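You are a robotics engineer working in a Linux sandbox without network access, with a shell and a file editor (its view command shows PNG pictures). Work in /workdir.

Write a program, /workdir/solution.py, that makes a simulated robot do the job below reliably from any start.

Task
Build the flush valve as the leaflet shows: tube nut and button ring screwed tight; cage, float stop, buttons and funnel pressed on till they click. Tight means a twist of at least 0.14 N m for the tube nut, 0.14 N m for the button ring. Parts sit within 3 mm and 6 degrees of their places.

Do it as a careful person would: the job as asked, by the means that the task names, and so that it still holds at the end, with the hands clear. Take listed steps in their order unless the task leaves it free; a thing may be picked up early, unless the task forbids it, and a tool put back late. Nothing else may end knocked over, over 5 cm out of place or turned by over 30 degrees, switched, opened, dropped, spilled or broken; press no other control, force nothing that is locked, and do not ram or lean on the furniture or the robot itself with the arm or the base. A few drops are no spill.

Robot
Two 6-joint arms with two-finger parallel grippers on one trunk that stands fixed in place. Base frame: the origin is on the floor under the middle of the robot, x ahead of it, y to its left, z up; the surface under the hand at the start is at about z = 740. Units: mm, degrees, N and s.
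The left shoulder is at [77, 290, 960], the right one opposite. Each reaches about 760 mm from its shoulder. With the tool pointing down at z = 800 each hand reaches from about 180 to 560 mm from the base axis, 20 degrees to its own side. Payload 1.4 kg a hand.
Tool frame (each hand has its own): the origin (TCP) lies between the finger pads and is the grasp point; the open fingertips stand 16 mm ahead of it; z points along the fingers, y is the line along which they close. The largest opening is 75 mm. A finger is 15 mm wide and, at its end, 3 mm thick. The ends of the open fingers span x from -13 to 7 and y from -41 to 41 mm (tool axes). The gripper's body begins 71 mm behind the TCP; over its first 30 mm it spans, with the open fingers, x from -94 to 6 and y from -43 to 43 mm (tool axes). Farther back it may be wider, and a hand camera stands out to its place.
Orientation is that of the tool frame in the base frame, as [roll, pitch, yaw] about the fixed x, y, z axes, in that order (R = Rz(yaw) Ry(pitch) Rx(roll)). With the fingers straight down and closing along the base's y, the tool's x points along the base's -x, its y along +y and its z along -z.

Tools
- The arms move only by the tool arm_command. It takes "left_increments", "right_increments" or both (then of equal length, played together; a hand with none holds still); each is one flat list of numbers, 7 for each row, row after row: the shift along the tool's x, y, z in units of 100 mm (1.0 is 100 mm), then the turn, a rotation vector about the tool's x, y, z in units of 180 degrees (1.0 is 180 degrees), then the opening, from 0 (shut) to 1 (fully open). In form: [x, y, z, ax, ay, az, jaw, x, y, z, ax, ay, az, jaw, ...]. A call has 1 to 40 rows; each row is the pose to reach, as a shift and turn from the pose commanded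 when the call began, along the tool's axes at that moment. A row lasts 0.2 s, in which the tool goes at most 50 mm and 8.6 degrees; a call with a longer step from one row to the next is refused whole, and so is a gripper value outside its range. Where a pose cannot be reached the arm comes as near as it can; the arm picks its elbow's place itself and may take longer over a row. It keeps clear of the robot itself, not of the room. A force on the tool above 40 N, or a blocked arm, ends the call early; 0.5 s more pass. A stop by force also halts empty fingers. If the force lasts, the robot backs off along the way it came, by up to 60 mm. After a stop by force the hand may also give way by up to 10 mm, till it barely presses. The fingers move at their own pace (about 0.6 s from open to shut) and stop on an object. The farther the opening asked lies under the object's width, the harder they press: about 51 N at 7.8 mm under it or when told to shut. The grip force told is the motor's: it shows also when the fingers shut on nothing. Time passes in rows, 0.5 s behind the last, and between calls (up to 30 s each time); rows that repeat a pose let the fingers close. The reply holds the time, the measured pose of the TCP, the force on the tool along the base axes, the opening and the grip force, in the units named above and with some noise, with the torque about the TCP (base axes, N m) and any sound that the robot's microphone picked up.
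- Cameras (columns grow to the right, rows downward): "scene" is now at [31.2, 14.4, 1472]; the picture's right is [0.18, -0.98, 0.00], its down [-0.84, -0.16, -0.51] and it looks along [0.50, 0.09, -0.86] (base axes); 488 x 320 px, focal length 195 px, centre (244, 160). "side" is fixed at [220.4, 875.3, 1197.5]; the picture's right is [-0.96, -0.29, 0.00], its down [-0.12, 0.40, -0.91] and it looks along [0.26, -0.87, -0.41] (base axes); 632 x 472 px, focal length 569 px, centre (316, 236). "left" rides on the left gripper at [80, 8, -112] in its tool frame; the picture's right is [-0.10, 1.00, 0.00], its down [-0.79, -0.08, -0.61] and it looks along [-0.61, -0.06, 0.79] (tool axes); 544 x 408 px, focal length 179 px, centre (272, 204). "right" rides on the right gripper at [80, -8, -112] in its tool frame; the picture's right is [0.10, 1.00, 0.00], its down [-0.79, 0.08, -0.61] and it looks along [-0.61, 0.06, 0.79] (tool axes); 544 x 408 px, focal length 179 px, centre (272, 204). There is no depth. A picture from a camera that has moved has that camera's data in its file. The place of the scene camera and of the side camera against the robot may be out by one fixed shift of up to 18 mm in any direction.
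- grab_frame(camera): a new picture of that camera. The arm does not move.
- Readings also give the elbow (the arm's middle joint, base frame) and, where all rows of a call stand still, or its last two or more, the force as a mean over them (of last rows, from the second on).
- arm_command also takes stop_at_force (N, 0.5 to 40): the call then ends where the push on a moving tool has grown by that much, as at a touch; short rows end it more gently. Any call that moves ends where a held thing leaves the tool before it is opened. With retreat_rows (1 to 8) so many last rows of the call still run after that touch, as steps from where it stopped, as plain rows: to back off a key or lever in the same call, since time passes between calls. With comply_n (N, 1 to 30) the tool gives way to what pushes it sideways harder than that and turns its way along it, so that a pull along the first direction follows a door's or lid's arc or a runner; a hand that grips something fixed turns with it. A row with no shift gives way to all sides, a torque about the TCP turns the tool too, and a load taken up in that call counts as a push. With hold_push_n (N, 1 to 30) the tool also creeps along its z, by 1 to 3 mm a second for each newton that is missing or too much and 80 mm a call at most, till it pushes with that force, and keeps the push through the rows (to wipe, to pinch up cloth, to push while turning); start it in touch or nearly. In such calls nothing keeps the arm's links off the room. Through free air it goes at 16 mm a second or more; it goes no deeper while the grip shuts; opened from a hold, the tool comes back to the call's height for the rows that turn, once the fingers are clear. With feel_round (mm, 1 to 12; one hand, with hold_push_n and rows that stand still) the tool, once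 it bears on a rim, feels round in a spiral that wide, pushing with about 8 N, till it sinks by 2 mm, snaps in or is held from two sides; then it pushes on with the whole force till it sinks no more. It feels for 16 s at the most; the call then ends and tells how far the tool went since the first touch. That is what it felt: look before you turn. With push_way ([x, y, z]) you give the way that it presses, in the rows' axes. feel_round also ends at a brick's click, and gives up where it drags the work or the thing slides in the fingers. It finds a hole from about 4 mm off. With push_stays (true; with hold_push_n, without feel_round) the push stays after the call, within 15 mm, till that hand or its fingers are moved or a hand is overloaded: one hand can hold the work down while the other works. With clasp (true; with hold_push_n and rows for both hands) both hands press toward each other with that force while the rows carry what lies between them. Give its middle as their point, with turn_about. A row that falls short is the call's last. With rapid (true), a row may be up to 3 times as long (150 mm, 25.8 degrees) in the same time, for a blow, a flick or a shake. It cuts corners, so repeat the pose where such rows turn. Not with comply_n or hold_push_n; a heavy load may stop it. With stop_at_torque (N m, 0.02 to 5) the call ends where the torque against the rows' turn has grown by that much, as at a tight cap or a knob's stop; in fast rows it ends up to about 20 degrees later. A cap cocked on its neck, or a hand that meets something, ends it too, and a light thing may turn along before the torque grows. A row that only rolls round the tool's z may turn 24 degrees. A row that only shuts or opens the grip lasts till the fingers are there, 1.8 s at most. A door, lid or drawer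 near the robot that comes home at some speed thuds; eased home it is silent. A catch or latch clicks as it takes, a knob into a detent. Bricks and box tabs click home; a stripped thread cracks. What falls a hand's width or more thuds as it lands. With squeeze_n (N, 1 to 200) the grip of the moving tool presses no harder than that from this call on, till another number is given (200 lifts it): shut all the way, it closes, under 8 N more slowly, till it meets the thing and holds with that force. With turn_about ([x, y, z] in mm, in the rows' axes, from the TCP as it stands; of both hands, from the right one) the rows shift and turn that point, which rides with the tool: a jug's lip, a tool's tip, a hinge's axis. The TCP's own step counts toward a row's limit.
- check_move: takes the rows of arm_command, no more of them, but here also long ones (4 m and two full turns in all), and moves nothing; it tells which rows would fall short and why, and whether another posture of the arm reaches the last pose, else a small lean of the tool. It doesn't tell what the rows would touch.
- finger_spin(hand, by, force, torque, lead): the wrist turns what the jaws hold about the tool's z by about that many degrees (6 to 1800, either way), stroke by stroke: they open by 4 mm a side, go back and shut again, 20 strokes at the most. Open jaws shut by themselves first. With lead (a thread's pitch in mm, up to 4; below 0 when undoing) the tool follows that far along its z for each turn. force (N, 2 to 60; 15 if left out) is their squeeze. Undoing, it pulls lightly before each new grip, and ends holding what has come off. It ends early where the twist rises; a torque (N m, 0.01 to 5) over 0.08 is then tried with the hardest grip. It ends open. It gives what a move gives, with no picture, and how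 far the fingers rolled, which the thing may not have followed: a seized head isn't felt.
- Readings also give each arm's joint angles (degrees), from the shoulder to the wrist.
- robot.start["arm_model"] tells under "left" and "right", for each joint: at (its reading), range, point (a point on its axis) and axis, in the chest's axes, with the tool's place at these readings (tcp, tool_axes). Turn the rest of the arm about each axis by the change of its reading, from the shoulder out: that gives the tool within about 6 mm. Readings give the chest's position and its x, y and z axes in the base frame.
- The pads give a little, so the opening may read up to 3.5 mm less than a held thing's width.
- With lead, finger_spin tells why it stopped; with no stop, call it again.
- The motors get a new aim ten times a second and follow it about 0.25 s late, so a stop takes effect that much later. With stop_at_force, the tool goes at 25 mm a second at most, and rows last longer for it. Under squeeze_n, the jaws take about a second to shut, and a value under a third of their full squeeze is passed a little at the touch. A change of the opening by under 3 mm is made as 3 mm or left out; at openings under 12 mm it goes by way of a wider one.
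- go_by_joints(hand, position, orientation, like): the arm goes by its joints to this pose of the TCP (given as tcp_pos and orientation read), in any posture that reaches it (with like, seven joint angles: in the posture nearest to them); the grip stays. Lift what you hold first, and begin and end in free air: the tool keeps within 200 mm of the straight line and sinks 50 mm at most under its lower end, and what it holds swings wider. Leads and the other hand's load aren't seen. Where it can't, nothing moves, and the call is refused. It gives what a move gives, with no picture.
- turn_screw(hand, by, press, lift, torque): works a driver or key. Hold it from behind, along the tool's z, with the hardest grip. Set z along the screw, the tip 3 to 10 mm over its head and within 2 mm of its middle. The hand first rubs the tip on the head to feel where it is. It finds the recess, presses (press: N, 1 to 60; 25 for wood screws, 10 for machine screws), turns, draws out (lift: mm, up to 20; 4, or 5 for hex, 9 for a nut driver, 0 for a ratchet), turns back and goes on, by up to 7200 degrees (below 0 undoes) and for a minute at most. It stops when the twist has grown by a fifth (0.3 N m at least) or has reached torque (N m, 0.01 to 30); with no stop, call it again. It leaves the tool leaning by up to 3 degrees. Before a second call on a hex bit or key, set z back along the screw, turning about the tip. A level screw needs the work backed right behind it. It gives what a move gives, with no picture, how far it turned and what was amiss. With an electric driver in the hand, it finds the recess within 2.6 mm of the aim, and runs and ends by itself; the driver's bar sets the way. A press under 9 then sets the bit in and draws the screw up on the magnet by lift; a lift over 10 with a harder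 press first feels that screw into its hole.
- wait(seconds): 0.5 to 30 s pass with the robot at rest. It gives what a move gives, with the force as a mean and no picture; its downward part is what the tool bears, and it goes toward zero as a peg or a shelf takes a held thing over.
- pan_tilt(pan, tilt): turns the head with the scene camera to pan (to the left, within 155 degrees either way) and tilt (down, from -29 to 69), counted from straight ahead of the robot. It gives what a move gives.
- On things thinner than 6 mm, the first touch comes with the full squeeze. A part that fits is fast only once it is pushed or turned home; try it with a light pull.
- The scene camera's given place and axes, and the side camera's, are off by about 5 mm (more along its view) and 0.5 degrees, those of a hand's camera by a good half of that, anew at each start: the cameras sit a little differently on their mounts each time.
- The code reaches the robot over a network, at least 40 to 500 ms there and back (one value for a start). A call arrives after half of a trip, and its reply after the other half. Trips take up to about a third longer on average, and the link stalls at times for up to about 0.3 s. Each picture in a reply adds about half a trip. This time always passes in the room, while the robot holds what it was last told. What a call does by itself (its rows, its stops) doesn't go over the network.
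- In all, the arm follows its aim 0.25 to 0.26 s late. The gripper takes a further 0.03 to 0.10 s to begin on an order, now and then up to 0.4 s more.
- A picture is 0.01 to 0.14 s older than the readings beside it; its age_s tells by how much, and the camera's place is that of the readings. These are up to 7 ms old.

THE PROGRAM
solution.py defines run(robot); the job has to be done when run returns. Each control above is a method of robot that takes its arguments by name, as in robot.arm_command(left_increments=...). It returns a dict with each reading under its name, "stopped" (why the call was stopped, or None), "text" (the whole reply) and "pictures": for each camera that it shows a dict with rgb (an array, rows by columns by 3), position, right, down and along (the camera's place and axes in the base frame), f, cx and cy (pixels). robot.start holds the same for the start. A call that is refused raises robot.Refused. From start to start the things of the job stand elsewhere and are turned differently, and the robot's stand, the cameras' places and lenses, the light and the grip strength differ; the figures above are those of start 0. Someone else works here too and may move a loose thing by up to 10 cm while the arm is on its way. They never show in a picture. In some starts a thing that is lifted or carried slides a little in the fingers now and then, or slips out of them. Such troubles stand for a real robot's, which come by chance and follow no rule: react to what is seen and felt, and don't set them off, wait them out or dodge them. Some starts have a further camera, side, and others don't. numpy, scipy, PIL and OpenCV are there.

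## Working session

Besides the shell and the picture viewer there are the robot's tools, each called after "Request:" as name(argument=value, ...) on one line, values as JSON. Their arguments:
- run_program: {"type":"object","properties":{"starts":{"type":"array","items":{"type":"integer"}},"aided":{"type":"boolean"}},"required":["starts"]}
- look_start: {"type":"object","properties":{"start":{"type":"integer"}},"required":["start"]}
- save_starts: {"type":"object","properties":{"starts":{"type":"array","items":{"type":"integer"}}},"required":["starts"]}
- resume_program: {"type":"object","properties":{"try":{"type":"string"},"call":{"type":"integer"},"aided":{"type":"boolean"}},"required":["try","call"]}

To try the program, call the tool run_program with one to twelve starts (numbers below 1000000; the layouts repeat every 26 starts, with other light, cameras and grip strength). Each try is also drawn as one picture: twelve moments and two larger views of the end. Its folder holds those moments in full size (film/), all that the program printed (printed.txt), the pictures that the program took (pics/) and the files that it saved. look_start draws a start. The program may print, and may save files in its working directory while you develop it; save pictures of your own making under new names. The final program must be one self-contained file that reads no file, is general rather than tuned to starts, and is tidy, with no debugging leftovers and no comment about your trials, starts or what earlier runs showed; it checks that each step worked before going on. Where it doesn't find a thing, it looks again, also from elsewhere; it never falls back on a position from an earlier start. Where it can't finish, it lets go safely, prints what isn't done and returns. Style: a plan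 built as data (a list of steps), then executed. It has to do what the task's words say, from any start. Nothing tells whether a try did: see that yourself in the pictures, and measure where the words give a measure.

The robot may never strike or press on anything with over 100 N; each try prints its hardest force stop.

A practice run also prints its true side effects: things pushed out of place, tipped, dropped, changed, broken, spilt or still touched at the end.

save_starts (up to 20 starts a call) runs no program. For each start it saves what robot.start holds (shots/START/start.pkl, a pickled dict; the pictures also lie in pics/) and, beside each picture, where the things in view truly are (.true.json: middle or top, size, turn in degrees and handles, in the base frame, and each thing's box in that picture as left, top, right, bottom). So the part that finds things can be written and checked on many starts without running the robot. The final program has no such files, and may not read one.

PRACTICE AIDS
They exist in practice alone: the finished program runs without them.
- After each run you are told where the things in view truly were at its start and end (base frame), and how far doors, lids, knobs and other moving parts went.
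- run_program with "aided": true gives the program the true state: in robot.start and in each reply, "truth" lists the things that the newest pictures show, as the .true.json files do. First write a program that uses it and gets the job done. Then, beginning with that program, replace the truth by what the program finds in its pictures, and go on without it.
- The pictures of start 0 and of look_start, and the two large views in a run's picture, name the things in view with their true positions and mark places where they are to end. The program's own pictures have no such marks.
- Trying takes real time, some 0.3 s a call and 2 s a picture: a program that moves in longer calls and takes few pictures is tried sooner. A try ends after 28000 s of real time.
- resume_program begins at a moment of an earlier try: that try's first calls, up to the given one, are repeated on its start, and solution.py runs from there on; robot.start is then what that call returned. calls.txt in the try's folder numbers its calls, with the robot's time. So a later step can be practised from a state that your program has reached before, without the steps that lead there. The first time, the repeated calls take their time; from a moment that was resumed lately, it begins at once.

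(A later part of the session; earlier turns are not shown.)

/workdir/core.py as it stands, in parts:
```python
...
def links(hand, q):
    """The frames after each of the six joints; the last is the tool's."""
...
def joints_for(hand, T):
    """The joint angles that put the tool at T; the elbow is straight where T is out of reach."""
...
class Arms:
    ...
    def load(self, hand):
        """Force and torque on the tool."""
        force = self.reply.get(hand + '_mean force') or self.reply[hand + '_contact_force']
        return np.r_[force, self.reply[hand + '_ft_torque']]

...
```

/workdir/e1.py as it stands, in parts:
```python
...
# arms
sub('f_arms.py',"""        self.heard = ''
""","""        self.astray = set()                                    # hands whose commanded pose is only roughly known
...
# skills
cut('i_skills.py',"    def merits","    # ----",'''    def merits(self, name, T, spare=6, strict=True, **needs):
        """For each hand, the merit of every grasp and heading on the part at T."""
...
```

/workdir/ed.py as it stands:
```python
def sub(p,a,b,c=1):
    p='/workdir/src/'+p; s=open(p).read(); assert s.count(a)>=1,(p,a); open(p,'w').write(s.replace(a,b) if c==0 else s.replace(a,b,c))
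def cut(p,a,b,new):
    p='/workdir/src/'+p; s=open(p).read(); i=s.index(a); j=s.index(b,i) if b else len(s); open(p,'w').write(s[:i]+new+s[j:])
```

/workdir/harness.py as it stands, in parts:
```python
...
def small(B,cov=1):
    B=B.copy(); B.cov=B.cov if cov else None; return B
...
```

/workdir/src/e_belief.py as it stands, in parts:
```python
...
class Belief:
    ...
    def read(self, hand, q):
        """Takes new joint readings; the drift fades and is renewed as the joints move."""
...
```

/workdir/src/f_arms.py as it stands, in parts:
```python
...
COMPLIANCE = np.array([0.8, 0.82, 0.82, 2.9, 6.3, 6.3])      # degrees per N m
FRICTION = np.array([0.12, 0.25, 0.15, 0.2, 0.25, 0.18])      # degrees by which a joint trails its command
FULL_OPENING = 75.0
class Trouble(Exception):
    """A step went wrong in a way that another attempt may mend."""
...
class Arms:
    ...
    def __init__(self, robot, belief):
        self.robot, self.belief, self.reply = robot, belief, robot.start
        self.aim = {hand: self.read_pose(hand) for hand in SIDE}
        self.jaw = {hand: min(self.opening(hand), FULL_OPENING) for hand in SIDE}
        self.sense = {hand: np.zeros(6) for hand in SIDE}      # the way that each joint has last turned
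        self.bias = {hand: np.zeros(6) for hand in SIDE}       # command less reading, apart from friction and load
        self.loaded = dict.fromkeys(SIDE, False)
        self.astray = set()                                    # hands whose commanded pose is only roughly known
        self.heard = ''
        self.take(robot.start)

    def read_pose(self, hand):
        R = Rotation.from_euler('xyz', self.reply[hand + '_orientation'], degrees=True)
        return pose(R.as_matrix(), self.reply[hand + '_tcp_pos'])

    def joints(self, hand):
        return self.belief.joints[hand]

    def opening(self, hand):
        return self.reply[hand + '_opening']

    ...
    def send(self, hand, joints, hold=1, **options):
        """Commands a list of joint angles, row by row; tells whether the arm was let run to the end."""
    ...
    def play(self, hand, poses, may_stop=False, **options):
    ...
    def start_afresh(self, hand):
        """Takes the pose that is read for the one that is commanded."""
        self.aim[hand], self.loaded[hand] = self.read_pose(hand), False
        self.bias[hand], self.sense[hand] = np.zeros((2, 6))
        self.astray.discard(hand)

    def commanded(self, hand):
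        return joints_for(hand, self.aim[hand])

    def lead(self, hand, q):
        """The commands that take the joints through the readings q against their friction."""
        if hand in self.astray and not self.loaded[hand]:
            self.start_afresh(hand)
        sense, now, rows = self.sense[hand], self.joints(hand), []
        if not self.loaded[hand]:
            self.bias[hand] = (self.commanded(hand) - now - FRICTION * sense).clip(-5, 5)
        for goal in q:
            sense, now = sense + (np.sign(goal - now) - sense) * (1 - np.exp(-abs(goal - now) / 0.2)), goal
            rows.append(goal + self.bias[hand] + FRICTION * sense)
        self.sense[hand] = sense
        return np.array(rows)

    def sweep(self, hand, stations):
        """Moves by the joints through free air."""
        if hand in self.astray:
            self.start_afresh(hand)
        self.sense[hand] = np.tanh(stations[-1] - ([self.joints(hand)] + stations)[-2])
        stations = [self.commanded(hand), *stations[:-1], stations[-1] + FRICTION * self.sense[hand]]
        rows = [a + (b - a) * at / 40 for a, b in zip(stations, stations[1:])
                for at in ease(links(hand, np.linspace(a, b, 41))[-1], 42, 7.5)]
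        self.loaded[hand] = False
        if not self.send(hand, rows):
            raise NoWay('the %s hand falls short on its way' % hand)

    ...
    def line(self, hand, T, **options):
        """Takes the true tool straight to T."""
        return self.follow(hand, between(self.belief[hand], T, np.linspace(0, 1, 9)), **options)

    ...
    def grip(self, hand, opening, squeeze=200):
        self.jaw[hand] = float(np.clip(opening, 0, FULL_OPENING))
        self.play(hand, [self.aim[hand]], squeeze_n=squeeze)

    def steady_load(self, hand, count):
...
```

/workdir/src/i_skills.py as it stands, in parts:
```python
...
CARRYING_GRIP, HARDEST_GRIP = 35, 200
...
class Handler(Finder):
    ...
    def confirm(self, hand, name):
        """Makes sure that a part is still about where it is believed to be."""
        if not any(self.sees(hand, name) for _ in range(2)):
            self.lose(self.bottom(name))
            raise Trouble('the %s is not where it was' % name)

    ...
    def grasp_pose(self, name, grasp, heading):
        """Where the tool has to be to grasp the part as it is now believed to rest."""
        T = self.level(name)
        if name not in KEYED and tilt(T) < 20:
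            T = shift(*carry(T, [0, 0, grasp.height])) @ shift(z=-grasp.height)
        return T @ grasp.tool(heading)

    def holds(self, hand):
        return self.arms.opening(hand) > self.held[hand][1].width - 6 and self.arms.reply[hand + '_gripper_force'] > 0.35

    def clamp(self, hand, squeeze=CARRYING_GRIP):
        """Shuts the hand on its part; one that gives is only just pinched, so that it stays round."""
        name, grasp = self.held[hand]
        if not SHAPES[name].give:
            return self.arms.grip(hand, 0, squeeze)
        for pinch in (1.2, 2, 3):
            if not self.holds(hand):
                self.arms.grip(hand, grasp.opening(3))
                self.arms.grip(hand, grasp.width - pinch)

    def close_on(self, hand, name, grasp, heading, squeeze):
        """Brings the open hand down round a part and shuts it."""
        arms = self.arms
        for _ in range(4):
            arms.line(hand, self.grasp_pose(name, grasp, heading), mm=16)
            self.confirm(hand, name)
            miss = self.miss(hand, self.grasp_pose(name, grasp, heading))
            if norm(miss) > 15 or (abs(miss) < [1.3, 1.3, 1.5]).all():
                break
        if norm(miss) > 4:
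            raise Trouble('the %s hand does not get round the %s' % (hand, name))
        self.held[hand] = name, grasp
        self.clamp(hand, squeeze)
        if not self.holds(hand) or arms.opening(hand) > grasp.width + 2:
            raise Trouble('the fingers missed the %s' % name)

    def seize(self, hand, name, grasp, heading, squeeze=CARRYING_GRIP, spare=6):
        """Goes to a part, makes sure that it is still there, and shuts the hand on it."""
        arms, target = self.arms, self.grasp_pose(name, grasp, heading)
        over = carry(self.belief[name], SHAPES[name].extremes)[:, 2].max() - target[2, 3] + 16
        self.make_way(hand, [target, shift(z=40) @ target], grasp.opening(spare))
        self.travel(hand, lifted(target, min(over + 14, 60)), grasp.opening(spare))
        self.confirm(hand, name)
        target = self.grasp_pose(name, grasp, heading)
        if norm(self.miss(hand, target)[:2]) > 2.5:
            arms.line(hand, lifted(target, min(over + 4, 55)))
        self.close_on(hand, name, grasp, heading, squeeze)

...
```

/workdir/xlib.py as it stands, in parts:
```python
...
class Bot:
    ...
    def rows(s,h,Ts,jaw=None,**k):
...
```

```bash
cd /workdir && cp -r src src_bak9 && python3 - <<'EOF'
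from ed import *
sub('f_arms.py',"FRICTION = np.array([0.12, 0.25, 0.15, 0.2, 0.25, 0.18])      #","FRICTION = np.array([0.13, 0.4, 0.27, 0.3, 0.17, 0.19])      #")
sub('f_arms.py',"""        self.loaded = dict.fromkeys(SIDE, False)
""","""        self.trust = dict.fromkeys(SIDE, 1.0)                  # how much the last move's outcome tells of the bias
        self.loaded = dict.fromkeys(SIDE, False)
""")
sub('f_arms.py',"self.aim[hand], self.loaded[hand] = self.read_pose(hand), False","self.aim[hand], self.loaded[hand], self.trust[hand] = self.read_pose(hand), False, 1.0")
cut('f_arms.py',"        sense, now, rows = self.sense[hand]","    def sweep","""        sense, now, rows = np.zeros(6), self.joints(hand), []
        if not self.loaded[hand]:
            shown = (self.commanded(hand) - now - FRICTION * self.sense[hand]).clip(-5, 5)
            self.bias[hand] += self.trust[hand] * (shown - self.bias[hand])
        self.trust[hand] = 0.4 + 0.6 * np.tanh(abs(q[-1] - now).max() / 6)
        for goal in q:
            sense, now = sense + (np.sign(goal - now) - sense) * (1 - np.exp(-abs(goal - now) / (0.6 * FRICTION))), goal
            rows.append(goal + self.bias[hand] + FRICTION * sense)
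        self.sense[hand] = sense
        return np.array(rows)

""")
sub('f_arms.py',"""        self.loaded[hand] = False
        if not self.send(hand, rows):""","""        self.loaded[hand], self.trust[hand] = False, 1.0
        if not self.send(hand, rows):""")
sub('f_arms.py',"""        self.play(hand, [self.aim[hand]], squeeze_n=squeeze)
""","""        if not self.play(hand, [self.aim[hand]], may_stop=True, squeeze_n=squeeze):
            self.play(hand, [self.aim[hand]], may_stop=True)
""")
cut('i_skills.py',"    def holds(self, hand):","    def seize(",'''    def holds(self, hand):
        """Whether the part is between the fingers; slack ones feel for it."""
        if self.arms.reply[hand + '_gripper_force'] < 0.35:
            self.arms.grip(hand, 0, 2.5)
        return self.arms.opening(hand) > self.held[hand][1].width - 6.5

    def clamp(self, hand, squeeze=CARRYING_GRIP):
        """Shuts the hand on its part; one that gives is only just pinched, so that it stays round."""
        name, grasp = self.held[hand]
        if SHAPES[name].give:
            self.arms.grip(hand, grasp.width - 2.2)
        else:
            self.arms.grip(hand, 0, squeeze)

    def close_on(self, hand, name, grasp, heading, squeeze):
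        """Brings the open hand down round a part and shuts it."""
        arms = self.arms
        for slack in (1.3, 1.3, 1.7, 2.1, 2.6, 3.2):
            arms.line(hand, self.grasp_pose(name, grasp, heading), mm=16)
            self.confirm(hand, name)
            miss = self.miss(hand, self.grasp_pose(name, grasp, heading))
            there = (abs(miss) < [slack, slack, slack + 0.2]).all()
            if there or norm(miss) > 15:
                break
        if not there:
            raise Trouble('the %s hand does not get round the %s' % (hand, name))
        self.held[hand] = name, grasp
        self.clamp(hand, squeeze)
        if not self.holds(hand) or arms.opening(hand) > grasp.width + 2:
            raise Trouble('the fingers missed the %s' % name)

''')
EOF
sed -i 's/17\.8/16.8/' fake.py; python3 -c "import dv"; cat fk.sh; cat exp_full.py; cat harness.py
```

```text
#!/bin/bash
# fake runs over layouts
python3 -c "import dv"
printf '%s\n' "$@" | xargs -P2 -I{} sh -c 'python3 tfake.py {} >/dev/null 2>&1'
for s in "$@"; do echo "== $s $(grep -E '< choose_site' /tmp/fk/x_start$s/log.txt | cut -c22-38) $(grep -E '< next_move|> mount|> move|Error|Trouble:|NoWay:|< watch \(\)|STROKE' /tmp/fk/x_start$s/log.txt | sed -E 's/^ *[0-9.]+ //; s/> (mount|move) ([a-z]+ ?[a-z]*).*/|\2/; s/< next_move \((.)[a-z]+,G\(h[0-9.]+ l([-0-9]+)\),[-0-9.]+,(.).*/\1\2\3/; s/N$//; s/np.float64//g; s/< watch.*/NW/' | tr '\n' ' ')"; done
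import sys; sys.path.insert(0,'/workdir')
from harness import *
def run(robot):
    S=begin(robot)
    try:
        if S.attempt(S.survey): S.save('survey'); rest(S,0,True)
    except Exception: S.save('fail'); P(traceback.format_exc()); print(traceback.format_exc()[-200:])
"""dev harness: logging, overlays, checkpoints"""
from dv import *
import traceback,functools,tab
KNOWN=tuple([h+'_'+k+':' for h in SIDE for k in 'tcp_pos,orientation,contact_force,mean force,ft_torque,opening,gripper_force,joint angles,elbow'.split(',')]+['time_s','chest ','head pan','stops so far'])
class Logged:
    def __init__(s,robot,n=0): s.r=robot; s.n=n; s.start=robot.start; s.Refused=robot.Refused; s.t=0; s.truth={}; s.last=robot.start
    def __getattr__(s,k):
        if k.startswith('__') or k=='r': raise AttributeError(k)
        f=getattr(s.r,k)
        def g(**a):
            s.n+=1; r=f(**a); s.t=r.get('time_s',s.t); s.last=r
            if r.get('truth'): s.truth={NAME.get(t['name'],t['name']):t for t in r['truth']}
            extra=[l for l in r['text'].split('\n') if l.strip() and not l.startswith(KNOWN) and 'joints allow' not in l and l!=r['stopped']]
            if k!='grab_frame':
                h='left' if 'left_increments' in a or a.get('hand')=='left' else 'right'
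                o={x:y for x,y in a.items() if 'incr' not in x}
                P('    #%d %s %s rows %d'%(s.n,k[:3],h[0],len(a.get(h+'_increments',[]))//7),o or '',ns(r.get(h+'_tcp_pos'),1),'F',ns(r.get(h+'_mean force') or r.get(h+'_contact_force'),0),'M',ns(r.get(h+'_ft_torque'),2),'jaw',r.get(h+'_opening'),ns([r.get(h+'_gripper_force')],1),r['stopped'] or '',' | '.join(extra)[:250])
            return r
        return g
LOG=[None,None]
def ns(v,d): return ' '.join('%.*f'%(d,x) for x in v)
def P(*a):
    if LOG[0] is None: LOG[0]=open('log.txt','w')
    print('%6.1f'%(LOG[1].t if LOG[1] else 0),*a,file=LOG[0],flush=True)
def short(v):
    if isinstance(v,np.ndarray) and v.shape==(4,4): return 'T(%.0f,%.0f,%.0f;yaw %.0f tilt %.0f)'%(*v[:3,3],bearing(v[:2,0]),tilt(v))
    if isinstance(v,np.ndarray) and v.ndim==1 and len(v)>3: return '[%.0f..%.0f]'%(v[0],v[-1])
    if isinstance(v,Fit): return v.part
    if isinstance(v,Grasp): return 'G(h%g l%g)'%(v.height,v.lean)
    if isinstance(v,(tuple,list)): return '('+','.join(short(x) for x in v)[:150]+')'
    if callable(v) or isinstance(v,dict): return '.'
    if isinstance(v,float): return '%.2f'%v
    return str(v)
def traced(cls,names):
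    for n in names:
        if not hasattr(cls,n): continue
        def mk(n,f):
            @functools.wraps(f)
            def g(self,*a,**k):
                t=time.process_time(); P('>',n,*map(short,a)); r=f(self,*a,**k)
                if r is not None or time.process_time()-t>3: P('<',n,short(r),'cpu %.1f'%(time.process_time()-t))
                return r
            return g
        setattr(cls,n,mk(n,getattr(cls,n)))
TOP=[c for c in vars(core).values() if isinstance(c,type) and issubclass(c,Scene)][-1]
class Dev(TOP):
    focus=None
    def study(self,picture,hand,*doubts):
        t=time.process_time(); before=self.belief.copy(); R=super().study(picture,hand,*doubts); B=self.belief; n=self.robot.n
        os.makedirs('ov',exist_ok=True)
        P('  look',hand[0],'#%d'%n,' '.join('%s%s:%d'%(k[:2],k[-2:],100*q) for k,(e,q) in R.items()),'cpu %.1f'%(time.process_time()-t))
        f=doubts[0][0] if doubts else None
        f=self.focus.part if self.focus and (f=='foot' or f is None) else f
        if f in B:
            extra=''
            if self.focus and self.focus.part==f and norm(self.offset(self.focus)[:2,3])<15:
                O=self.offset(self.focus); extra='seat off %s tilt %s'%(O[:3,3].round(2),deg(O[:2,2]).round(1))
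            if B.parent[f] in SIDE: extra+=' in hand %s'%B.local[f][:3,3].round(1)
            P('      ',f,short(B[f]),'moved',(B[f]-before[f])[:3,3].round(1) if f in before else '',extra,'| foot',short(B['foot']) if 'foot' in B else '')
        pickle.dump(dict(shot=dict(f=picture.focal,cx=picture.centre[0]+.5,cy=picture.centre[1]+.5,rgb=picture.rgb.astype(np.uint8),right=picture.stated[:3,0],down=picture.stated[:3,1],along=picture.stated[:3,2],position=picture.stated[:3,3]),
            hand=hand,focus=f,before=small(before),after=small(B,0),doubts=doubts,openings={h:self.arms.opening(h) for h in SIDE},truth=self.robot.truth,rating={k:q for k,(e,q) in R.items()}),open('ov/%04d.pkl'%n,'wb'))
        return R
    def route(self,hand,goal):
        t=time.process_time(); r=super().route(hand,goal)
        if r is None: P('NOROUTE',hand,'start',why(self,hand,self.arms.joints(hand)),'goal',goal.round(),why(self,hand,goal))
        elif time.process_time()-t>2: P('slow route %.1f'%(time.process_time()-t),len(r))
        return r
    def save(self,tag):
        d={k:v for k,v in vars(self).items() if k not in('robot','arms')}; a={k:v for k,v in vars(self.arms).items() if k!='robot'}; a['reply']={k:v for k,v in a['reply'].items() if k!='pictures'}
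        pickle.dump((d,a,self.robot.n),open('ck_%s.pkl'%tag.replace(' ','_'),'wb')); P('== checkpoint',tag,'call',self.robot.n)
def small(B,cov=1):
    B=B.copy(); B.cov=B.cov if cov else None; return B
traced(Dev,'look_on_base relocate hover mount twist hollowness check_ends free_hands attempt prepare lose lower put_aside fetch next_move pick put_down move travel watch bring_on press leave screw stroke choose_site close_on park survey search seize hold_foot regrip clear_away recover'.split())
def begin(robot,ck=None):
    if ck:
        d,a,n=pickle.load(open(ck,'rb')); R=Logged(robot,n); LOG[1]=R; S=Dev.__new__(Dev); vars(S).update(d); S.robot=R; S.arms=Arms.__new__(Arms); vars(S.arms).update(a); S.arms.robot=R; return S
    R=Logged(robot); LOG[1]=R; return Dev(R)
def number(): return int(os.getcwd().split('start')[-1])
def quick_start(S,start):
    B=S.belief
    for n,t in tab.truth(start).items():
        if n in NAME: B.put(NAME[n],None,truepose(t),spread([1,1,.1],[.1,.1,1]) if t['tilt']<45 else spread([1,1,.5],[2,2,2]))
    for h in SIDE: P('cal',S.calibrate(h,Picture(S.robot.start['pictures'][h])))
    for h in SIDE: S.travel(h,PARK[h])
    S.robot.pan_tilt(pan=0,tilt=58)
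    S.table,S.leaflet,sc=find_furniture(S.frame('scene')); S.furnish()
    for n in SHAPES: S.trust[n]=SURE+.9
    for h in SIDE:
        s=SIDE[h]
        for x,y,z,hd,ln in [(300,280,940,-10,0),(400,60,940,-10,25)]:
            S.travel(h,shift(x,y*s,z)@down(hd*s,ln)); pic=S.shoot(h); P('cal',S.calibrate(h,pic),B.local[h+' camera'][:3,3]); S.study(pic,h)
        S.park(h)
def why(S,hand,q):
    """gap per solid/obstacle"""
    q=np.atleast_2d(q); names=['tips','body','cam']+[n for n in S.parts() if S.root(n)==hand]+['upper','fore','wrist']
    obs=list(zip(['wall','leaflet']+[n for n in S.parts() if not S.root(n)],S.standing()))+[('trunk',(TRUNK,np.eye(4)))]+[('other%d'%k,o) for k,o in enumerate(S.other_arm(hand))]
    out=[]
    for n,(s,T) in zip(names,S.arm_solids(hand,q)):
        for m,o in obs:
            if m=='trunk' and n in('upper','fore','wrist'): continue
            g=clearance(s,T,[o]).min()
            if g<19: out.append('%s-%s %.0f'%(n,m,g))
        if headroom(s,T).min()<19: out.append('%s-table %.0f'%(n,headroom(s,T).min()))
    return out
def report(S,start):
    B=S.belief; tr={NAME[n]:t for n,t in tab.truth(start).items() if n in NAME}
    A=np.array([carry(B[n],SHAPES[n].middle)[:2] for n in S.parts()]); Q=np.array([tr[n]['centre'][:2] for n in S.parts()])
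    M=cv2.estimateAffinePartial2D(A,Q,method=cv2.LMEDS)[0]; E=norm(A@M[:,:2].T+M[:,2]-Q,axis=1); out=[]
    for n,e in zip(S.parts(),E):
        k=0 if n in KEYED else 2; a=truepose(tr[n])[:3,k]@B[n][:3,k]; a=deg(np.arccos(np.clip(abs(a) if n in REVERSIBLE and n not in KNOBS else a,-1,1)))
        if e>5 or a>12: out.append((n,int(e),int(a)))
    lf=tab.truth(start).get('leaflet'); L=M[:,:2]@carry(S.leaflet,LEAFLET.middle)[:2]+M[:,2]
    return 'WRONG %s missing %s yaw %.1f err %.1f leaflet %s'%(out,[n for n in SHAPES if n not in B],bearing(M[:,0]),E.mean(),(L-lf['centre'][:2]).round() if lf else '')
import builtins
class Abort(Exception): pass
LIMIT={'troubles':8,'time':3200}; COUNT=[0]
def _print(*a):
    P('PRINT',*a); builtins.print('%.0f'%LOG[1].t,*a); COUNT[0]+=a[0]=='Trouble:'
    if a[0]=='Trouble:' and (COUNT[0]>LIMIT['troubles'] or LOG[1].t>LIMIT['time']): raise Abort()
core.print=_print
_disc=Dev.discover
def disc(self,*a):
    _disc(self,*a); P('  unsure',' '.join('%s:%.1f%s'%(n,self.trust[n],'' if n in self.belief else 'X') for n in self.unsure() if n in a[2]))
Dev.discover=disc
_chart=Dev.chart
def chart(self,tour,overview):
    pickle.dump((tour,overview,self.table,self.leaflet,dict(self.belief.joints),self.mounts),open('tour.pkl','wb')); _chart(self,tour,overview)
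    P('RESULT',report(self,number()%26))
Dev.chart=chart
_ff=core.find_furniture
def ff(p): r=_ff(p); P('furniture',short(r)); return r
core.find_furniture=ff
def rest(S,first=0,prepare=False,last=13):
    undone,fit=list(PLAN[first:last]),None
    if not prepare or S.attempt(S.prepare):
        if prepare: S.save('foot')
        for fit in PLAN[first:last]:
            S.focus=fit; ok=S.attempt(S.mount,fit); S.save(fit.part)
            if ok: undone.remove(fit)
            elif S.belief.parent.get(fit.part)!=fit.base: break
    S.withdraw(fit); core.print('UNDONE',[f.part for f in undone],'calls',S.robot.n,'cpu %.0f'%time.process_time())
```

```bash
cd /workdir && timeout 570 ./fk.sh 0 1 2 3 4 5 6 7 8 9 10 11 2>&1 | cut -c1-420
```

```text
== 0 T(370,45,740;yaw  |seal  l0T PRINT Trouble: the left hand does not get round the seal |seal  r0T PRINT Trouble: the right hand does not get round the seal |seal  r20T PRINT Trouble: the right hand does not get round the seal |seal  r5T PRINT Trouble: the right hand does not get round the seal |seal  r-15T |foot  l-10T PRINT Trouble: the left hand does not get round the foot |foot  r30T PRINT Trouble: the right h
== 1 T(340,-45,740;yaw |ring float l0T |foot  r-5T PRINT Trouble: the right hand does not get round the foot |foot  r-25T PRINT Trouble: the right hand does not get round the foot |foot  r-30T |tube r10 |nut r-30 STROKE right G(h9.5 l-25) ((30.0), (-90.0)) |seal r-15 |piston l25 |ring float r10 PRINT Trouble: the right hand does not get round the ring float |ring float r5 |cage l-50T r10 PRINT Trouble: the right hand
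== 2 T(325,-45,740;yaw |small button l-90T PRINT Trouble: the left hand does not get round the small button |small button l-95T PRINT Trouble: the left hand does not get round the small button |small button l-90T PRINT Trouble: the left hand does not get round the small button |small button l-90T PRINT Trouble: the left hand does not get round the small button |small button r-95T |foot  l15T PRINT Trouble: the left h
== 3 T(385,165,740;yaw |ring float l0T |foot  r25T PRINT Trouble: the right hand does not get round the foot |foot  r25T PRINT Trouble: the right hand does not get round the foot |foot  l35T PRINT Trouble: the left hand does not get round the foot |foot  l25T |tube r40 PRINT Trouble: the right hand does not get round the tube |tube r45 PRINT Trouble: the right hand does not get round the tube |tube r45 PRINT Trouble:
== 4 T(355,75,740;yaw  |piston  l0T |foot  l5T |tube r25 |nut r-30 STROKE left G(h9.5 l-25) ((90.0), (-30.0)) |seal l-15 |piston l5 |ring float l10 PRINT Trouble: the left hand does not get round the ring float |ring float l15 PRINT Trouble: the left hand does not get round the ring float |ring float l15 PRINT Trouble: the left hand does not get round the ring float |ring float l15 PRINT Trouble: the left hand does n
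== 5 T(370,-105,740;ya |foot  l20T PRINT Trouble: the left hand does not get round the foot |foot  l20T PRINT Trouble: the left hand does not get round the foot |foot  l20T PRINT Trouble: the left hand does not get round the foot |foot  l20T PRINT Trouble: the left hand does not get round the foot |foot  l20T PRINT Trouble: the left hand does not get round the foot |foot  l20T PRINT Trouble: the left hand does not ge
== 6 T(325,30,740;yaw  |large button l0T |foot  l0T PRINT Trouble: the left hand does not get round the foot |foot  r5T |tube r15 |nut l-30 PRINT Trouble: the left hand does not get round the nut |nut l-30 STROKE left G(h9.5 l-30) ((90.0), (0.0)) |seal l-15 |piston l25 PRINT Trouble: the left hand does not get round the piston |piston l-20 PRINT Trouble: the left hand does not get round the piston |piston l25 PRINT T
== 7 T(280,30,740;yaw  |nut  l0T |foot  l10T PRINT Trouble: the left hand does not get round the foot |foot  l5T PRINT Trouble: the left hand does not get round the foot |foot  l-30T |tube r25 |nut l-30 STROKE left G(h9.5 l-30) ((75.0), (-30.0)) |seal l-15 |piston r0 PRINT Trouble: the right hand does not get round the piston |piston l20 PRINT Trouble: the left hand does not get round the piston |piston r-20 PRINT Tr
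== 8 T(310,45,740;yaw  |seal  l0T |foot  r10T |tube r15 PRINT Trouble: the right hand does not get round the tube |tube r0 |nut r15T l-30 STROKE left G(h9.5 l-30) ((90.0), (-30.0)) |seal l-15 |piston l5 |ring float l10 |cage l120T PRINT Trouble: the left hand does not get round the cage |cage l125T PRINT Trouble: the left hand does not get round the cage |cage l130T PRINT Trouble: the left hand does not get round the
== 9 T(325,-45,740;yaw |side float l0T |foot  r0T |tube r15 PRINT Trouble: the right hand does not get round the tube |tube r-5 |nut r-30 STROKE right G(h9.5 l-25) ((30.0), (-90.0)) |seal l40T PRINT Trouble: the left hand does not get round the seal |seal l40T r-15 |piston l25 PRINT Trouble: the left hand does not get round the piston |piston l30 PRINT Trouble: the left hand does not get round the piston |piston r-25
== 10 T(370,105,740;yaw |cage  l100T |foot  l-5T PRINT Trouble: the left hand does not get round the foot |foot  l-5T |tube r40 PRINT Trouble: the right hand does not get round the tube |tube r40 PRINT Trouble: the right hand does not get round the tube |tube r45 PRINT Trouble: the right hand does not get round the tube |tube r50 PRINT Trouble: the right hand does not get round the tube |tube r55 PRINT Trouble: the r
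== 11 T(325,45,740;yaw  |ring float l0T |large button r0T |foot  l0T PRINT Trouble: the left hand does not get round the foot |foot  l0T PRINT Trouble: the left hand does not get round the foot |foot  l-5T |tube r15 |nut r-25 STROKE left G(h9.5 l-25) ((90.0), (-30.0)) |seal l-15 |piston l5 |ring float l10 |cage l-45T l10 |side float r-15 |float stop l5 |cover r15 |button ring r10 STROKE left G(h9.5 l5) ((15.0), (-135
```

```bash
cd /workdir && timeout 575 ./fk.sh 12 13 14 15 16 17 18 19 20 21 22 23 24 25 2>&1 | cut -c1-420
```

```text
== 12 T(295,-45,740;yaw |small button l-90T |funnel  l0T |foot  l5T |tube l25 PRINT Trouble: the left hand does not get round the tube |tube l20 |nut r-30 STROKE right G(h9.5 l-30) ((30.0), (-90.0)) |seal l-15 |piston l0 PRINT Trouble: the left hand does not get round the piston |piston l-10 |ring float l35 |cage l70T r5 |side float l-15 |float stop l10 |cover r5 PRINT Trouble: the right hand does not get round the c
== 13 T(310,30,740;yaw  |foot  l0T |tube r45 PRINT Trouble: the right hand does not get round the tube |tube r45 PRINT Trouble: the right hand does not get round the tube |tube r40 PRINT Trouble: the right hand does not get round the tube |tube r55 |nut l-25 STROKE left G(h9.5 l-30) ((90.0), (-15.0)) |seal l-15 |piston l5 |ring float l20 |cage l-45T l10 |side float l0 PRINT Trouble: the left hand does not get round t
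== 14 T(430,135,740;yaw |seal  l0T |foot  l10T PRINT Trouble: the left hand does not get round the foot |foot  l-5T PRINT Trouble: the left hand does not get round the foot |foot  l5T PRINT Trouble: the left hand does not get round the foot |foot  l0T PRINT Trouble: the left hand does not get round the foot |foot  l-5T PRINT Trouble: the left hand does not get round the foot |foot  l5T PRINT Trouble: the left hand do
== 15 T(325,45,740;yaw  |seal  r0T |side float l0T |foot  l10T PRINT Trouble: the left hand does not get round the foot |foot  l-5T PRINT Trouble: the left hand does not get round the foot |foot  l10T PRINT Trouble: the left hand does not get round the foot |foot  l-5T PRINT Trouble: the left hand does not get round the foot |foot  l0T PRINT Trouble: the left hand does not get round the foot |foot  l0T PRINT Trouble:
== 16 T(325,45,740;yaw  |seal  r0T |foot  r35T |tube r30 |nut r-25 STROKE left G(h9.5 l-25) ((90.0), (-30.0)) |seal l-15 |piston l25 PRINT Trouble: the left hand does not get round the piston |piston l25 PRINT Trouble: the left hand does not get round the piston |piston l25 PRINT Trouble: the left hand does not get round the piston |piston l25 PRINT Trouble: the left hand does not get round the piston |piston l25 PRI
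== 17 T(340,75,740;yaw  |foot  r5T |tube r25 PRINT Trouble: the right hand does not get round the tube |tube r25 PRINT Trouble: the right hand does not get round the tube |tube r25 PRINT Trouble: the right hand does not get round the tube |tube r-15 |nut l-30 STROKE left G(h9.5 l-25) ((90.0), (-30.0)) |seal r30 |piston r30 PRINT Trouble: the right hand does not get round the piston |piston l35 PRINT Trouble: the left
== 18 T(325,-45,740;yaw |ring float r0T |foot  r0T |tube r15 PRINT Trouble: the right hand does not get round the tube |tube r-10 |nut r-30 STROKE right G(h9.5 l-25) ((30.0), (-90.0)) |seal l25 PRINT Trouble: the left hand does not get round the seal |seal l25 PRINT Trouble: the left hand does not get round the seal |seal l25 PRINT Trouble: the left hand does not get round the seal |seal l25 PRINT Trouble: the left h
== 19 T(355,-75,740;yaw |side float l0T |small button r90T |foot  r0T PRINT Trouble: the right hand does not get round the foot |foot  r-20T PRINT Trouble: the right hand does not get round the foot |foot  r20T PRINT Trouble: the right hand does not get round the foot |foot  r-30T PRINT Trouble: the right hand does not get round the foot |foot  r5T |tube r5 |nut r-30 STROKE right G(h9.5 l-25) ((30.0), (-90.0)) |seal 
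== 20 T(370,105,740;yaw |piston  l10T PRINT Trouble: the left hand does not get round the piston |piston  l10T |foot  l-15T PRINT Trouble: the left hand does not get round the foot |foot  l-10T |tube r30 PRINT Trouble: the right hand does not get round the tube |tube r35 PRINT Trouble: the right hand does not get round the tube |tube r35 PRINT Trouble: the right hand does not get round the tube |tube r30 PRINT Troubl
== 21 T(325,45,740;yaw  |ring float r0T PRINT Trouble: the right hand does not get round the ring float |ring float r0T PRINT Trouble: the right hand does not get round the ring float |ring float r5T |large button l0T PRINT Trouble: the left hand does not get round the large button |large button r10T |foot  l-10T PRINT Trouble: the left hand does not get round the foot |foot  r30T |tube r30 PRINT Trouble: the right h
== 22 T(355,75,740;yaw  |foot  l-5T |tube r25 PRINT Trouble: the right hand does not get round the tube |tube r25 PRINT Trouble: the right hand does not get round the tube |tube l25 PRINT Trouble: the left hand does not get round the tube |tube l25 PRINT Trouble: the left hand does not get round the tube |tube r30 PRINT Trouble: the right hand does not get round the tube |tube r-25 PRINT Trouble: the right hand does 
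== 23 T(325,-75,740;yaw |button ring r0T |small button l90T |foot  r-5T PRINT Trouble: the right hand does not get round the foot |foot  r-20T PRINT Trouble: the right hand does not get round the foot |foot  r20T PRINT Trouble: the right hand does not get round the foot |foot  r10T PRINT Trouble: the right hand does not get round the foot |foot  r5T PRINT Trouble: the right hand does not get round the foot |foot  r10
== 24 T(325,-45,740;yaw |seal  l0T PRINT Trouble: the left hand does not get round the seal |seal  r0T |button ring r15T |foot  l25T PRINT Trouble: the left hand does not get round the foot |foot  r-15T PRINT Trouble: the right hand does not get round the foot |foot  l-10T PRINT Trouble: the left hand does not get round the foot |foot  l25T PRINT Trouble: the left hand does not get round the foot |foot  r-30T |tube r
== 25 T(325,-45,740;yaw |ring float l0T |cover  r0T PRINT Trouble: the right hand does not get round the cover |cover  r-5T |button ring l-5T PRINT Trouble: the left hand does not get round the button ring |button ring r0T |foot  l40T PRINT Trouble: the left hand does not get round the foot |foot  r-40T PRINT Trouble: the right hand does not get round the foot |foot  r-40T |tube r20 |nut l-30 STROKE right G(h9.5 l-30
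```

```bash
cd /workdir && ls runs/*/small.pkl; cat > t37.py <<'EOF'
import pickle,numpy as np,glob
np.set_printoptions(precision=2,suppress=True,linewidth=200)
for f in sorted(glob.glob('runs/*/small.pkl')):
    D=pickle.load(open(f,'rb'))
    nb=45 if 'mode' in D[0] else 21
    for b in range(0,len(D),nb):
        blk=D[b:b+nb]; F=[];S=[]
        for j in range(6):
            lag=np.array([d['c1'][j]-d['q2'][j] for d in blk]); mv=np.array([d['q2'][j]-d['q0'][j] for d in blk])
            k=abs(mv)>.12
            if (mv[k]>0).sum()<2 or (mv[k]<0).sum()<2: F.append(np.nan); S.append(np.nan); continue
            A=np.c_[np.ones(k.sum()),np.sign(mv[k])]; x,*_=np.linalg.lstsq(A,lag[k],rcond=None); F.append(x[1]); S.append((lag[k]-A@x).std())
        print(f[5:17],blk[0]['h'][0],b//nb,'F',np.array(F),'sd',np.array(S))
EOF
python3 t37.py; cat fake.py
```

```text
runs/027_start19/small.pkl
runs/027_start24/small.pkl
runs/028_start3/small.pkl
runs/028_start4/small.pkl
027_start19/ l 0 F [ 0.03 -0.22 -1.1  -0.52  0.09  0.02] sd [0.04 0.51 0.9  0.43 0.07 0.11]
027_start19/ l 1 F [0.08 0.35 0.25 0.25 0.11 0.09] sd [0.07 0.15 0.17 0.21 0.13 0.19]
027_start19/ l 2 F [0.08 0.35 0.16 0.1  0.05 0.11] sd [0.14 0.14 0.16 0.11 0.1  0.13]
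027_start19/ r 3 F [ 0.08 -0.37 -1.18 -0.6   0.09  0.05] sd [0.07 1.06 2.22 1.12 0.1  0.09]
027_start19/ r 4 F [0.13 0.32 0.2  0.25 0.06 0.09] sd [0.06 0.14 0.27 0.22 0.11 0.08]
027_start19/ r 5 F [0.12  nan 0.05 0.13 0.08 0.08] sd [0.07  nan 0.22 0.16 0.12 0.12]
027_start24/ l 0 F [ 0.03 -0.1  -0.28 -0.23  0.05  0.07] sd [0.01 0.77 0.25 0.2  0.07 0.08]
027_start24/ l 1 F [0.1  0.34 0.26 0.16 0.16 0.09] sd [0.1  0.11 0.14 0.16 0.04 0.09]
027_start24/ l 2 F [0.08 0.28 0.14 0.14 0.08 0.11] sd [0.08 0.15 0.16 0.16 0.06 0.12]
027_start24/ r 3 F [ 0.11 -0.29 -0.89 -0.36  0.1   0.04] sd [0.07 0.63 1.04 0.45 0.06 0.09]
027_start24/ r 4 F [0.12 0.3  0.12 0.13 0.14 0.06] sd [0.12 0.09 0.21 0.22 0.12 0.12]
027_start24/ r 5 F [0.06 0.42 0.21 0.22 0.09 0.08] sd [0.04 0.12 0.16 0.16 0.1  0.14]
028_start3/s l 0 F [ 0.05  0.41 -0.02  0.05  0.05  0.11] sd [0.06 0.18 0.32 0.3  0.09 0.16]
028_start3/s l 1 F [0.07 0.33 0.16 0.15 0.08 0.07] sd [0.1  0.21 0.25 0.19 0.08 0.1 ]
028_start3/s r 2 F [0.04 0.3  0.02 0.05 0.06 0.11] sd [0.08 0.22 0.4  0.3  0.16 0.12]
028_start3/s r 3 F [0.06 0.39 0.11 0.16 0.13 0.15] sd [0.07 0.24 0.29 0.26 0.11 0.11]
028_start4/s l 0 F [0.05 0.25 0.05 0.07 0.13  nan] sd [0.09 0.21 0.35 0.29 0.16  nan]
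028_start4/s l 1 F [0.04 0.33 0.21 0.23 0.11 0.06] sd [0.07 0.14 0.3  0.27 0.15 0.14]
028_start4/s r 2 F [0.05 0.25 0.13 0.17 0.11 0.1 ] sd [0.05 0.23 0.4  0.32 0.15 0.13]
028_start4/s r 3 F [0.06 0.32 0.16 0.13 0.15 0.12] sd [0.07 0.16 0.19 0.18 0.13 0.14]
"""kinematic stand-in for the robot, to catch exceptions before a run"""
from dv import *
class Fake:
    class Refused(Exception): pass
    def __init__(s,start):
        s.start=pickle.load(open(f'/workdir/shots/{start}/start.pkl','rb')); s.r=dict(s.start); s.T={h:readpose(s.r,h) for h in SIDE}; s.t=0
    def arm_command(s,**k):
        for h in SIDE:
            if h+'_increments' in k:
                R=np.reshape(k[h+'_increments'],(-1,7)); assert len(R)<=40; Ts=[np.eye(4)]+[exp(r[:6]*np.repeat([100,np.pi],3)) for r in R]
                for a,b in zip(Ts,Ts[1:]): x=log(inv(a)@b); assert norm(x[:3])<=50 and deg(norm(x[3:]))<=8.6,x
                s.T[h]=s.T[h]@Ts[-1]; s.t+=.2*len(R)+.6
                s.r={**s.r,h+'_tcp_pos':list(s.T[h][:3,3]),h+'_orientation':list(Rotation.from_matrix(s.T[h][:3,:3]).as_euler('xyz',degrees=True)),h+'_opening':R[-1,6]*75,h+'_gripper_force':9*(R[-1,6]<.01 or abs(R[-1,6]*75-16.8)<.05),'stopped':None,'time_s':s.t}
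        return s.r
    def grab_frame(s,camera):
        p=dict(s.start['pictures'][camera]); p['rgb']=p['rgb']*0+128
        C=s.T[camera]@inv(readpose(s.start,camera))@Picture(p).stated; p.update(position=C[:3,3],right=C[:3,0],down=C[:3,1],along=C[:3,2]); return {**s.r,'pictures':{camera:p}}
```

```bash
cd /workdir && python3 - <<'EOF'
s=open('fake.py').read()
s=s.replace("for h in SIDE}; s.t=0","for h in SIDE}; s.t=0; s.q={h:joints_for(h,s.T[h]) for h in SIDE}; s.R=dict(s.T)")
s=s.replace("                s.T[h]=s.T[h]@Ts[-1];","""                for qc in joints_for(h,s.T[h]@np.array(Ts[1:])): s.q[h]=np.clip(s.q[h],qc-FT,qc+FT)
                s.R[h]=links(h,s.q[h])[-1]
                s.T[h]=s.T[h]@Ts[-1];""")
s=s.replace("list(s.T[h][:3,3])","list(s.R[h][:3,3])").replace("from_matrix(s.T[h][:3,:3])","from_matrix(s.R[h][:3,:3])").replace("C=s.T[camera]@","C=s.R[camera]@")
s=s.replace("class Fake:","FT=np.array([.09,.35,.2,.2,.12,.12])\nclass Fake:")
open('fake.py','w').write(s)
EOF
timeout 570 ./fk.sh 0 1 2 3 4 5 6 7 8 9 10 11 2>&1 | cut -c1-400
```

```text
== 0 T(370,45,740;yaw  |seal  l0T |foot  l10T |tube r20 |nut r-30 STROKE left G(h9.5 l-30) ((90.0), (15.0)) |seal l30 |piston l5 |ring float r35 |cage l95T l55T l10 |side float l0 |float stop l5 |cover r35T r15 |button ring r15 STROKE left G(h9.5 l10) ((15.0), (-135.0)) |small button r-40 |large button l30 |funnel r50T l10 
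== 1 T(340,-45,740;yaw |ring float l0T |foot  r-5T |tube r10 |nut r-30 STROKE right G(h9.5 l-25) ((30.0), (-90.0)) |seal r-15 |piston l-5 |ring float r10 |cage l-50T r10 |side float l-15 |float stop r5 |cover r0 |button ring r5 STROKE right G(h9.5 l5) ((150.0), (0.0)) |small button r-40 |large button r10 |funnel r5 
== 2 T(325,-45,740;yaw |small button l-90T |foot  l15T |tube r20 |nut r-30 STROKE right G(h9.5 l-25) ((30.0), (-90.0)) |seal r-15 |piston l0 |ring float r-30 |cage l55T r10 |side float l-15 |float stop l10 |cover r10 |button ring r5 STROKE right G(h9.5 l5) ((135.0), (-15.0)) |small button l-85T l-40 |large button r10 |funnel r10 
== 3 T(385,165,740;yaw |ring float l0T |foot  r25T |tube r40 |nut l40T l-30 STROKE left G(h9.5 l-25) ((60.0), (-30.0)) |seal l-15 |piston l0 |ring float l10 PRINT Trouble: no free way for the right hand |ring float l5 |cage l-45T l5 |side float l0 |float stop l45T l0 |cover r30 |button ring l25 STROKE left G(h9.5 l5) ((30.0), (-120.0)) |small button l-40 |large button r35T l10 |funnel r0T l5 
== 4 T(355,75,740;yaw  |piston  l0T |foot  l5T |tube r25 |nut r-30 STROKE left G(h9.5 l-25) ((90.0), (-30.0)) |seal l-15 |piston l5 |ring float l10 |cage l-45T l10 |side float l-20 |float stop l5 |cover l10 |button ring r15 STROKE left G(h9.5 l5) ((15.0), (-135.0)) |small button r-40 |large button r15 |funnel r25 
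== 5 T(370,-105,740;ya |foot  l20T |tube r60 |nut r-25 STROKE right G(h9.5 l-25) ((30.0), (-105.0)) |seal l-30 |piston l25 |ring float l35 |cage l-45T r10 |side float l-15 |float stop r0 |cover r40 |button ring r10 STROKE right G(h9.5 l5) ((135.0), (-15.0)) |small button r100T l-40 |large button r25 |funnel r10 
== 6 T(325,30,740;yaw  |large button l0T |foot  l0T |tube r15 |nut l-30 STROKE left G(h9.5 l-30) ((90.0), (0.0)) |seal l-15 |piston l25 |ring float l10 |cage l125T r-45T l10 |side float l0 |float stop l0 |cover r10 |button ring l5 STROKE left G(h9.5 l5) ((15.0), (-135.0)) |small button r90T r-40 |large button l10 |funnel l20 
== 7 T(280,30,740;yaw  |nut  l0T |foot  l10T |tube r25 |nut l-30 STROKE left G(h9.5 l-30) ((75.0), (-30.0)) |seal l-15 |piston r0 |ring float l10 |cage l75T l5 |side float l0 |float stop l5 |cover r10 |button ring r0 STROKE left G(h9.5 l0) ((15.0), (-90.0)) |small button l90T r-40 |large button l5 |funnel r10 
== 8 T(310,45,740;yaw  |seal  l0T |foot  r10T |tube r15 |nut r-25 STROKE left G(h9.5 l-30) ((90.0), (-30.0)) |seal l-15 |piston l5 |ring float l10 |cage l120T r-45T l10 |side float l0 |float stop l5 |cover l10 |button ring r10 STROKE left G(h9.5 l5) ((45.0), (-105.0)) |small button r-40 |large button l15 |funnel r15 
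== 9 T(325,-45,740;yaw |side float l0T |foot  r0T |tube r15 |nut r-30 STROKE right G(h9.5 l-25) ((30.0), (-90.0)) |seal l40T r-15 |piston l25 |ring float r15 |cage l-50T r10 |side float l-15 |float stop l10 |cover r10 |button ring r5 STROKE right G(h9.5 l5) ((135.0), (-15.0)) |small button r125T l-40 |large button r20 |funnel r5 
== 10 T(370,105,740;yaw |cage  l100T |foot  l-5T |tube r40 |nut l35T l-30 STROKE left G(h9.5 l-25) ((105.0), (-30.0)) |seal l-15 |piston r25 |ring float l20 |cage r-45T l10 |side float l0 |float stop l-5 |cover r25 |button ring r20 STROKE left G(h9.5 l5) ((15.0), (-135.0)) |small button l-40 |large button r15 |funnel r0T l5 
== 11 T(325,45,740;yaw  |ring float l0T |large button r0T |foot  l0T |tube r15 |nut r-30 STROKE left G(h9.5 l-25) ((90.0), (-30.0)) |seal l-15 |piston l5 |ring float l10 |cage l-45T l10 |side float r-15 |float stop l5 |cover r15 |button ring r10 STROKE left G(h9.5 l5) ((15.0), (-135.0)) |small button r-95T r-40 |large button l10 |funnel r20 
```

```bash
cd /workdir && grep -B8 -A2 "Trouble:" /tmp/fk/x_start3/log.txt | grep -v "#[0-9]" | cut -c1-420; timeout 560 ./fk.sh 12 13 14 15 16 17 18 19 20 21 22 23 24 25 2>&1 | cut -c1-400
```

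```text
 238.6 > fetch ring float .
 238.6 > next_move ring float ((None,.))
 238.6 < next_move (left,G(h19 l10),-60.00,None,True) cpu 0.2
 238.6 > pick left ring float G(h19 l10) -60.00
 238.6 > seize left ring float G(h19 l10) -60.00
 238.6 > park right
 238.6 > travel right T(200,-450,1000;yaw 160 tilt 180)
 238.6 NOROUTE right start [] goal [-42.  -5. 105.  80.  91. -22.] []
 238.6 PRINT Trouble: no free way for the right hand
 238.6 > free_hands ring float
 238.6 > search ring float
== 12 T(295,-45,740;yaw |small button l-90T |funnel  l0T |foot  l5T |tube l25 |nut r-30 STROKE right G(h9.5 l-30) ((30.0), (-90.0)) |seal l-15 |piston l0 |ring float l35 |cage l70T r5 |side float l-15 |float stop l10 |cover r5 |button ring r5 STROKE right G(h9.5 l0) ((90.0), (-60.0)) |small button l-85T l-40 |large button l20 |funnel l15 
== 13 T(310,30,740;yaw  |foot  l0T |tube r45 |nut l-25 STROKE left G(h9.5 l-30) ((90.0), (-15.0)) |seal l-15 |piston l5 |ring float l20 |cage l-45T l10 |side float l0 |float stop l10 |cover r5 |button ring l25 STROKE left G(h9.5 l5) ((45.0), (-105.0)) |small button r-105T r-40 |large button l25 |funnel r15 
== 14 T(430,135,740;yaw |seal  l0T |foot  l10T |tube r40 |nut l-30 STROKE left G(h9.5 l-30) ((105.0), (45.0)) |seal l30 |piston l15 |ring float l10 |cage l-45T l10 |side float l45 |float stop l45T l5 |cover r30 |button ring r30 STROKE left G(h9.5 l10) ((30.0), (-120.0)) |small button r90T l-40 |large button l30 |funnel r45T l10 
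== 15 T(325,45,740;yaw  |seal  r0T |side float l0T |foot  l10T |tube r15 |nut r-30 STROKE left G(h9.5 l-25) ((90.0), (-30.0)) |seal l-15 |piston l5 |ring float l10 |cage l75T l10 |side float l0 |float stop l5 |cover r15 |button ring r10 STROKE left G(h9.5 l5) ((15.0), (-135.0)) |small button r-40 |large button l10 |funnel r15 
== 16 T(325,45,740;yaw  |seal  r0T |foot  r35T |tube r30 |nut r-30 STROKE left G(h9.5 l-30) ((90.0), (-15.0)) |seal l-15 |piston l25 |ring float l10 |cage l55T l5 |side float l0 |float stop l5 |cover r40 |button ring r10 STROKE left G(h9.5 l5) ((15.0), (-135.0)) |small button r90T r-40 |large button r10 |funnel r15 
== 17 T(340,75,740;yaw  |foot  r5T |tube r25 |nut l-30 STROKE left G(h9.5 l-25) ((90.0), (-30.0)) |seal r30 |piston r30 |ring float l10 |cage r-45T l10 |side float l0 |float stop l5 |cover r15 |button ring r15 STROKE left G(h9.5 l5) ((15.0), (-135.0)) |small button r-40 |large button r40T l10 |funnel r-15 
== 18 T(325,-45,740;yaw |ring float r0T |foot  r0T |tube r15 |nut r-30 STROKE right G(h9.5 l-25) ((30.0), (-90.0)) |seal l25 |piston l30 |ring float r10 |cage l80T r10 |side float l-15 |float stop r5 |cover r10 |button ring r5 STROKE right G(h9.5 l5) ((135.0), (-15.0)) |small button r90T l-40 |large button r25 |funnel r45T r5 
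== 19 T(355,-75,740;yaw |side float l0T |small button r90T |foot  r0T |tube r5 |nut r-30 STROKE right G(h9.5 l-25) ((30.0), (-90.0)) |seal r-15 |piston l0 |ring float r10 |cage l65T r10 |side float r0 |float stop r5 |cover r10 |button ring r0 STROKE right G(h9.5 l5) ((135.0), (-15.0)) |small button r85T l-40 |large button r-10 |funnel r5 
== 20 T(370,105,740;yaw |piston  l10T |foot  l-10T |tube r30 |nut l-25 STROKE left G(h9.5 l-25) ((105.0), (-30.0)) |seal r-30 |piston l10 |ring float l10 |cage l-45T l5 |side float l45T l0 |float stop r10 |cover r20 |button ring r20 STROKE left G(h9.5 l5) ((15.0), (-135.0)) |small button r90T r-40 |large button r15 |funnel r0T l5 
== 21 T(325,45,740;yaw  |ring float r0T |large button r0T |foot  l0T |tube r30 |nut r-25 STROKE left G(h9.5 l-25) ((90.0), (-30.0)) |seal l-15 |piston l5 |ring float l10 |cage l70T l10 |side float l0 |float stop l5 |cover r15 |button ring r10 STROKE left G(h9.5 l5) ((15.0), (-135.0)) |small button r-40 |large button l15 |funnel r15 
== 22 T(355,75,740;yaw  |foot  l-5T |tube r25 |nut l-30 STROKE left G(h9.5 l-25) ((90.0), (-30.0)) |seal l-15 |piston l25 |ring float l15 |cage l-110T l55T l5 |side float l0 |float stop l5 |cover r15 |button ring r15 STROKE left G(h9.5 l5) ((15.0), (-135.0)) |small button r90T r-40 |large button l10 |funnel l35T l5 
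== 23 T(325,-75,740;yaw |button ring r0T |small button l90T |foot  r-5T |tube r5 |nut r-30 STROKE right G(h9.5 l-30) ((30.0), (-90.0)) |seal r45T r-15 |piston l40 |ring float l35 |cage l-45T r10 |side float r0 |float stop r-20 |cover r10 |button ring r5 STROKE right G(h9.5 l5) ((135.0), (-15.0)) |small button r-40 |large button r10 |funnel r5 
== 24 T(325,-45,740;yaw |seal  l0T |button ring r0T |foot  l5T |tube r25 |nut r-30 STROKE right G(h9.5 l-25) ((30.0), (-90.0)) |seal r-15 |piston l0 |ring float l-30 |cage l-45T r10 |side float l-15 |float stop l10 |cover r10 |button ring r5 STROKE right G(h9.5 l5) ((135.0), (-15.0)) |small button r90T l-40 |large button l10 |funnel r5 
== 25 T(325,-45,740;yaw |ring float l0T |cover  r0T |button ring r0T |foot  r35T r0T |tube r20 |nut l-30 STROKE right G(h9.5 l-25) ((30.0), (-90.0)) |seal l-25 |piston l0 |ring float r10 |cage l65T r10 |side float l-15 |float stop l10 |cover r5 |button ring r5 STROKE right G(h9.5 l5) ((135.0), (-15.0)) |small button r90T l-40 |large button r15 |funnel r5 
```

```bash
cd /workdir && cp exp_full.py solution.py && python3 -c "import dv" && free -m | head -2
```

```text
               total        used        free      shared  buff/cache   available
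Mem:            3984         375        3370          13         491        3609
```

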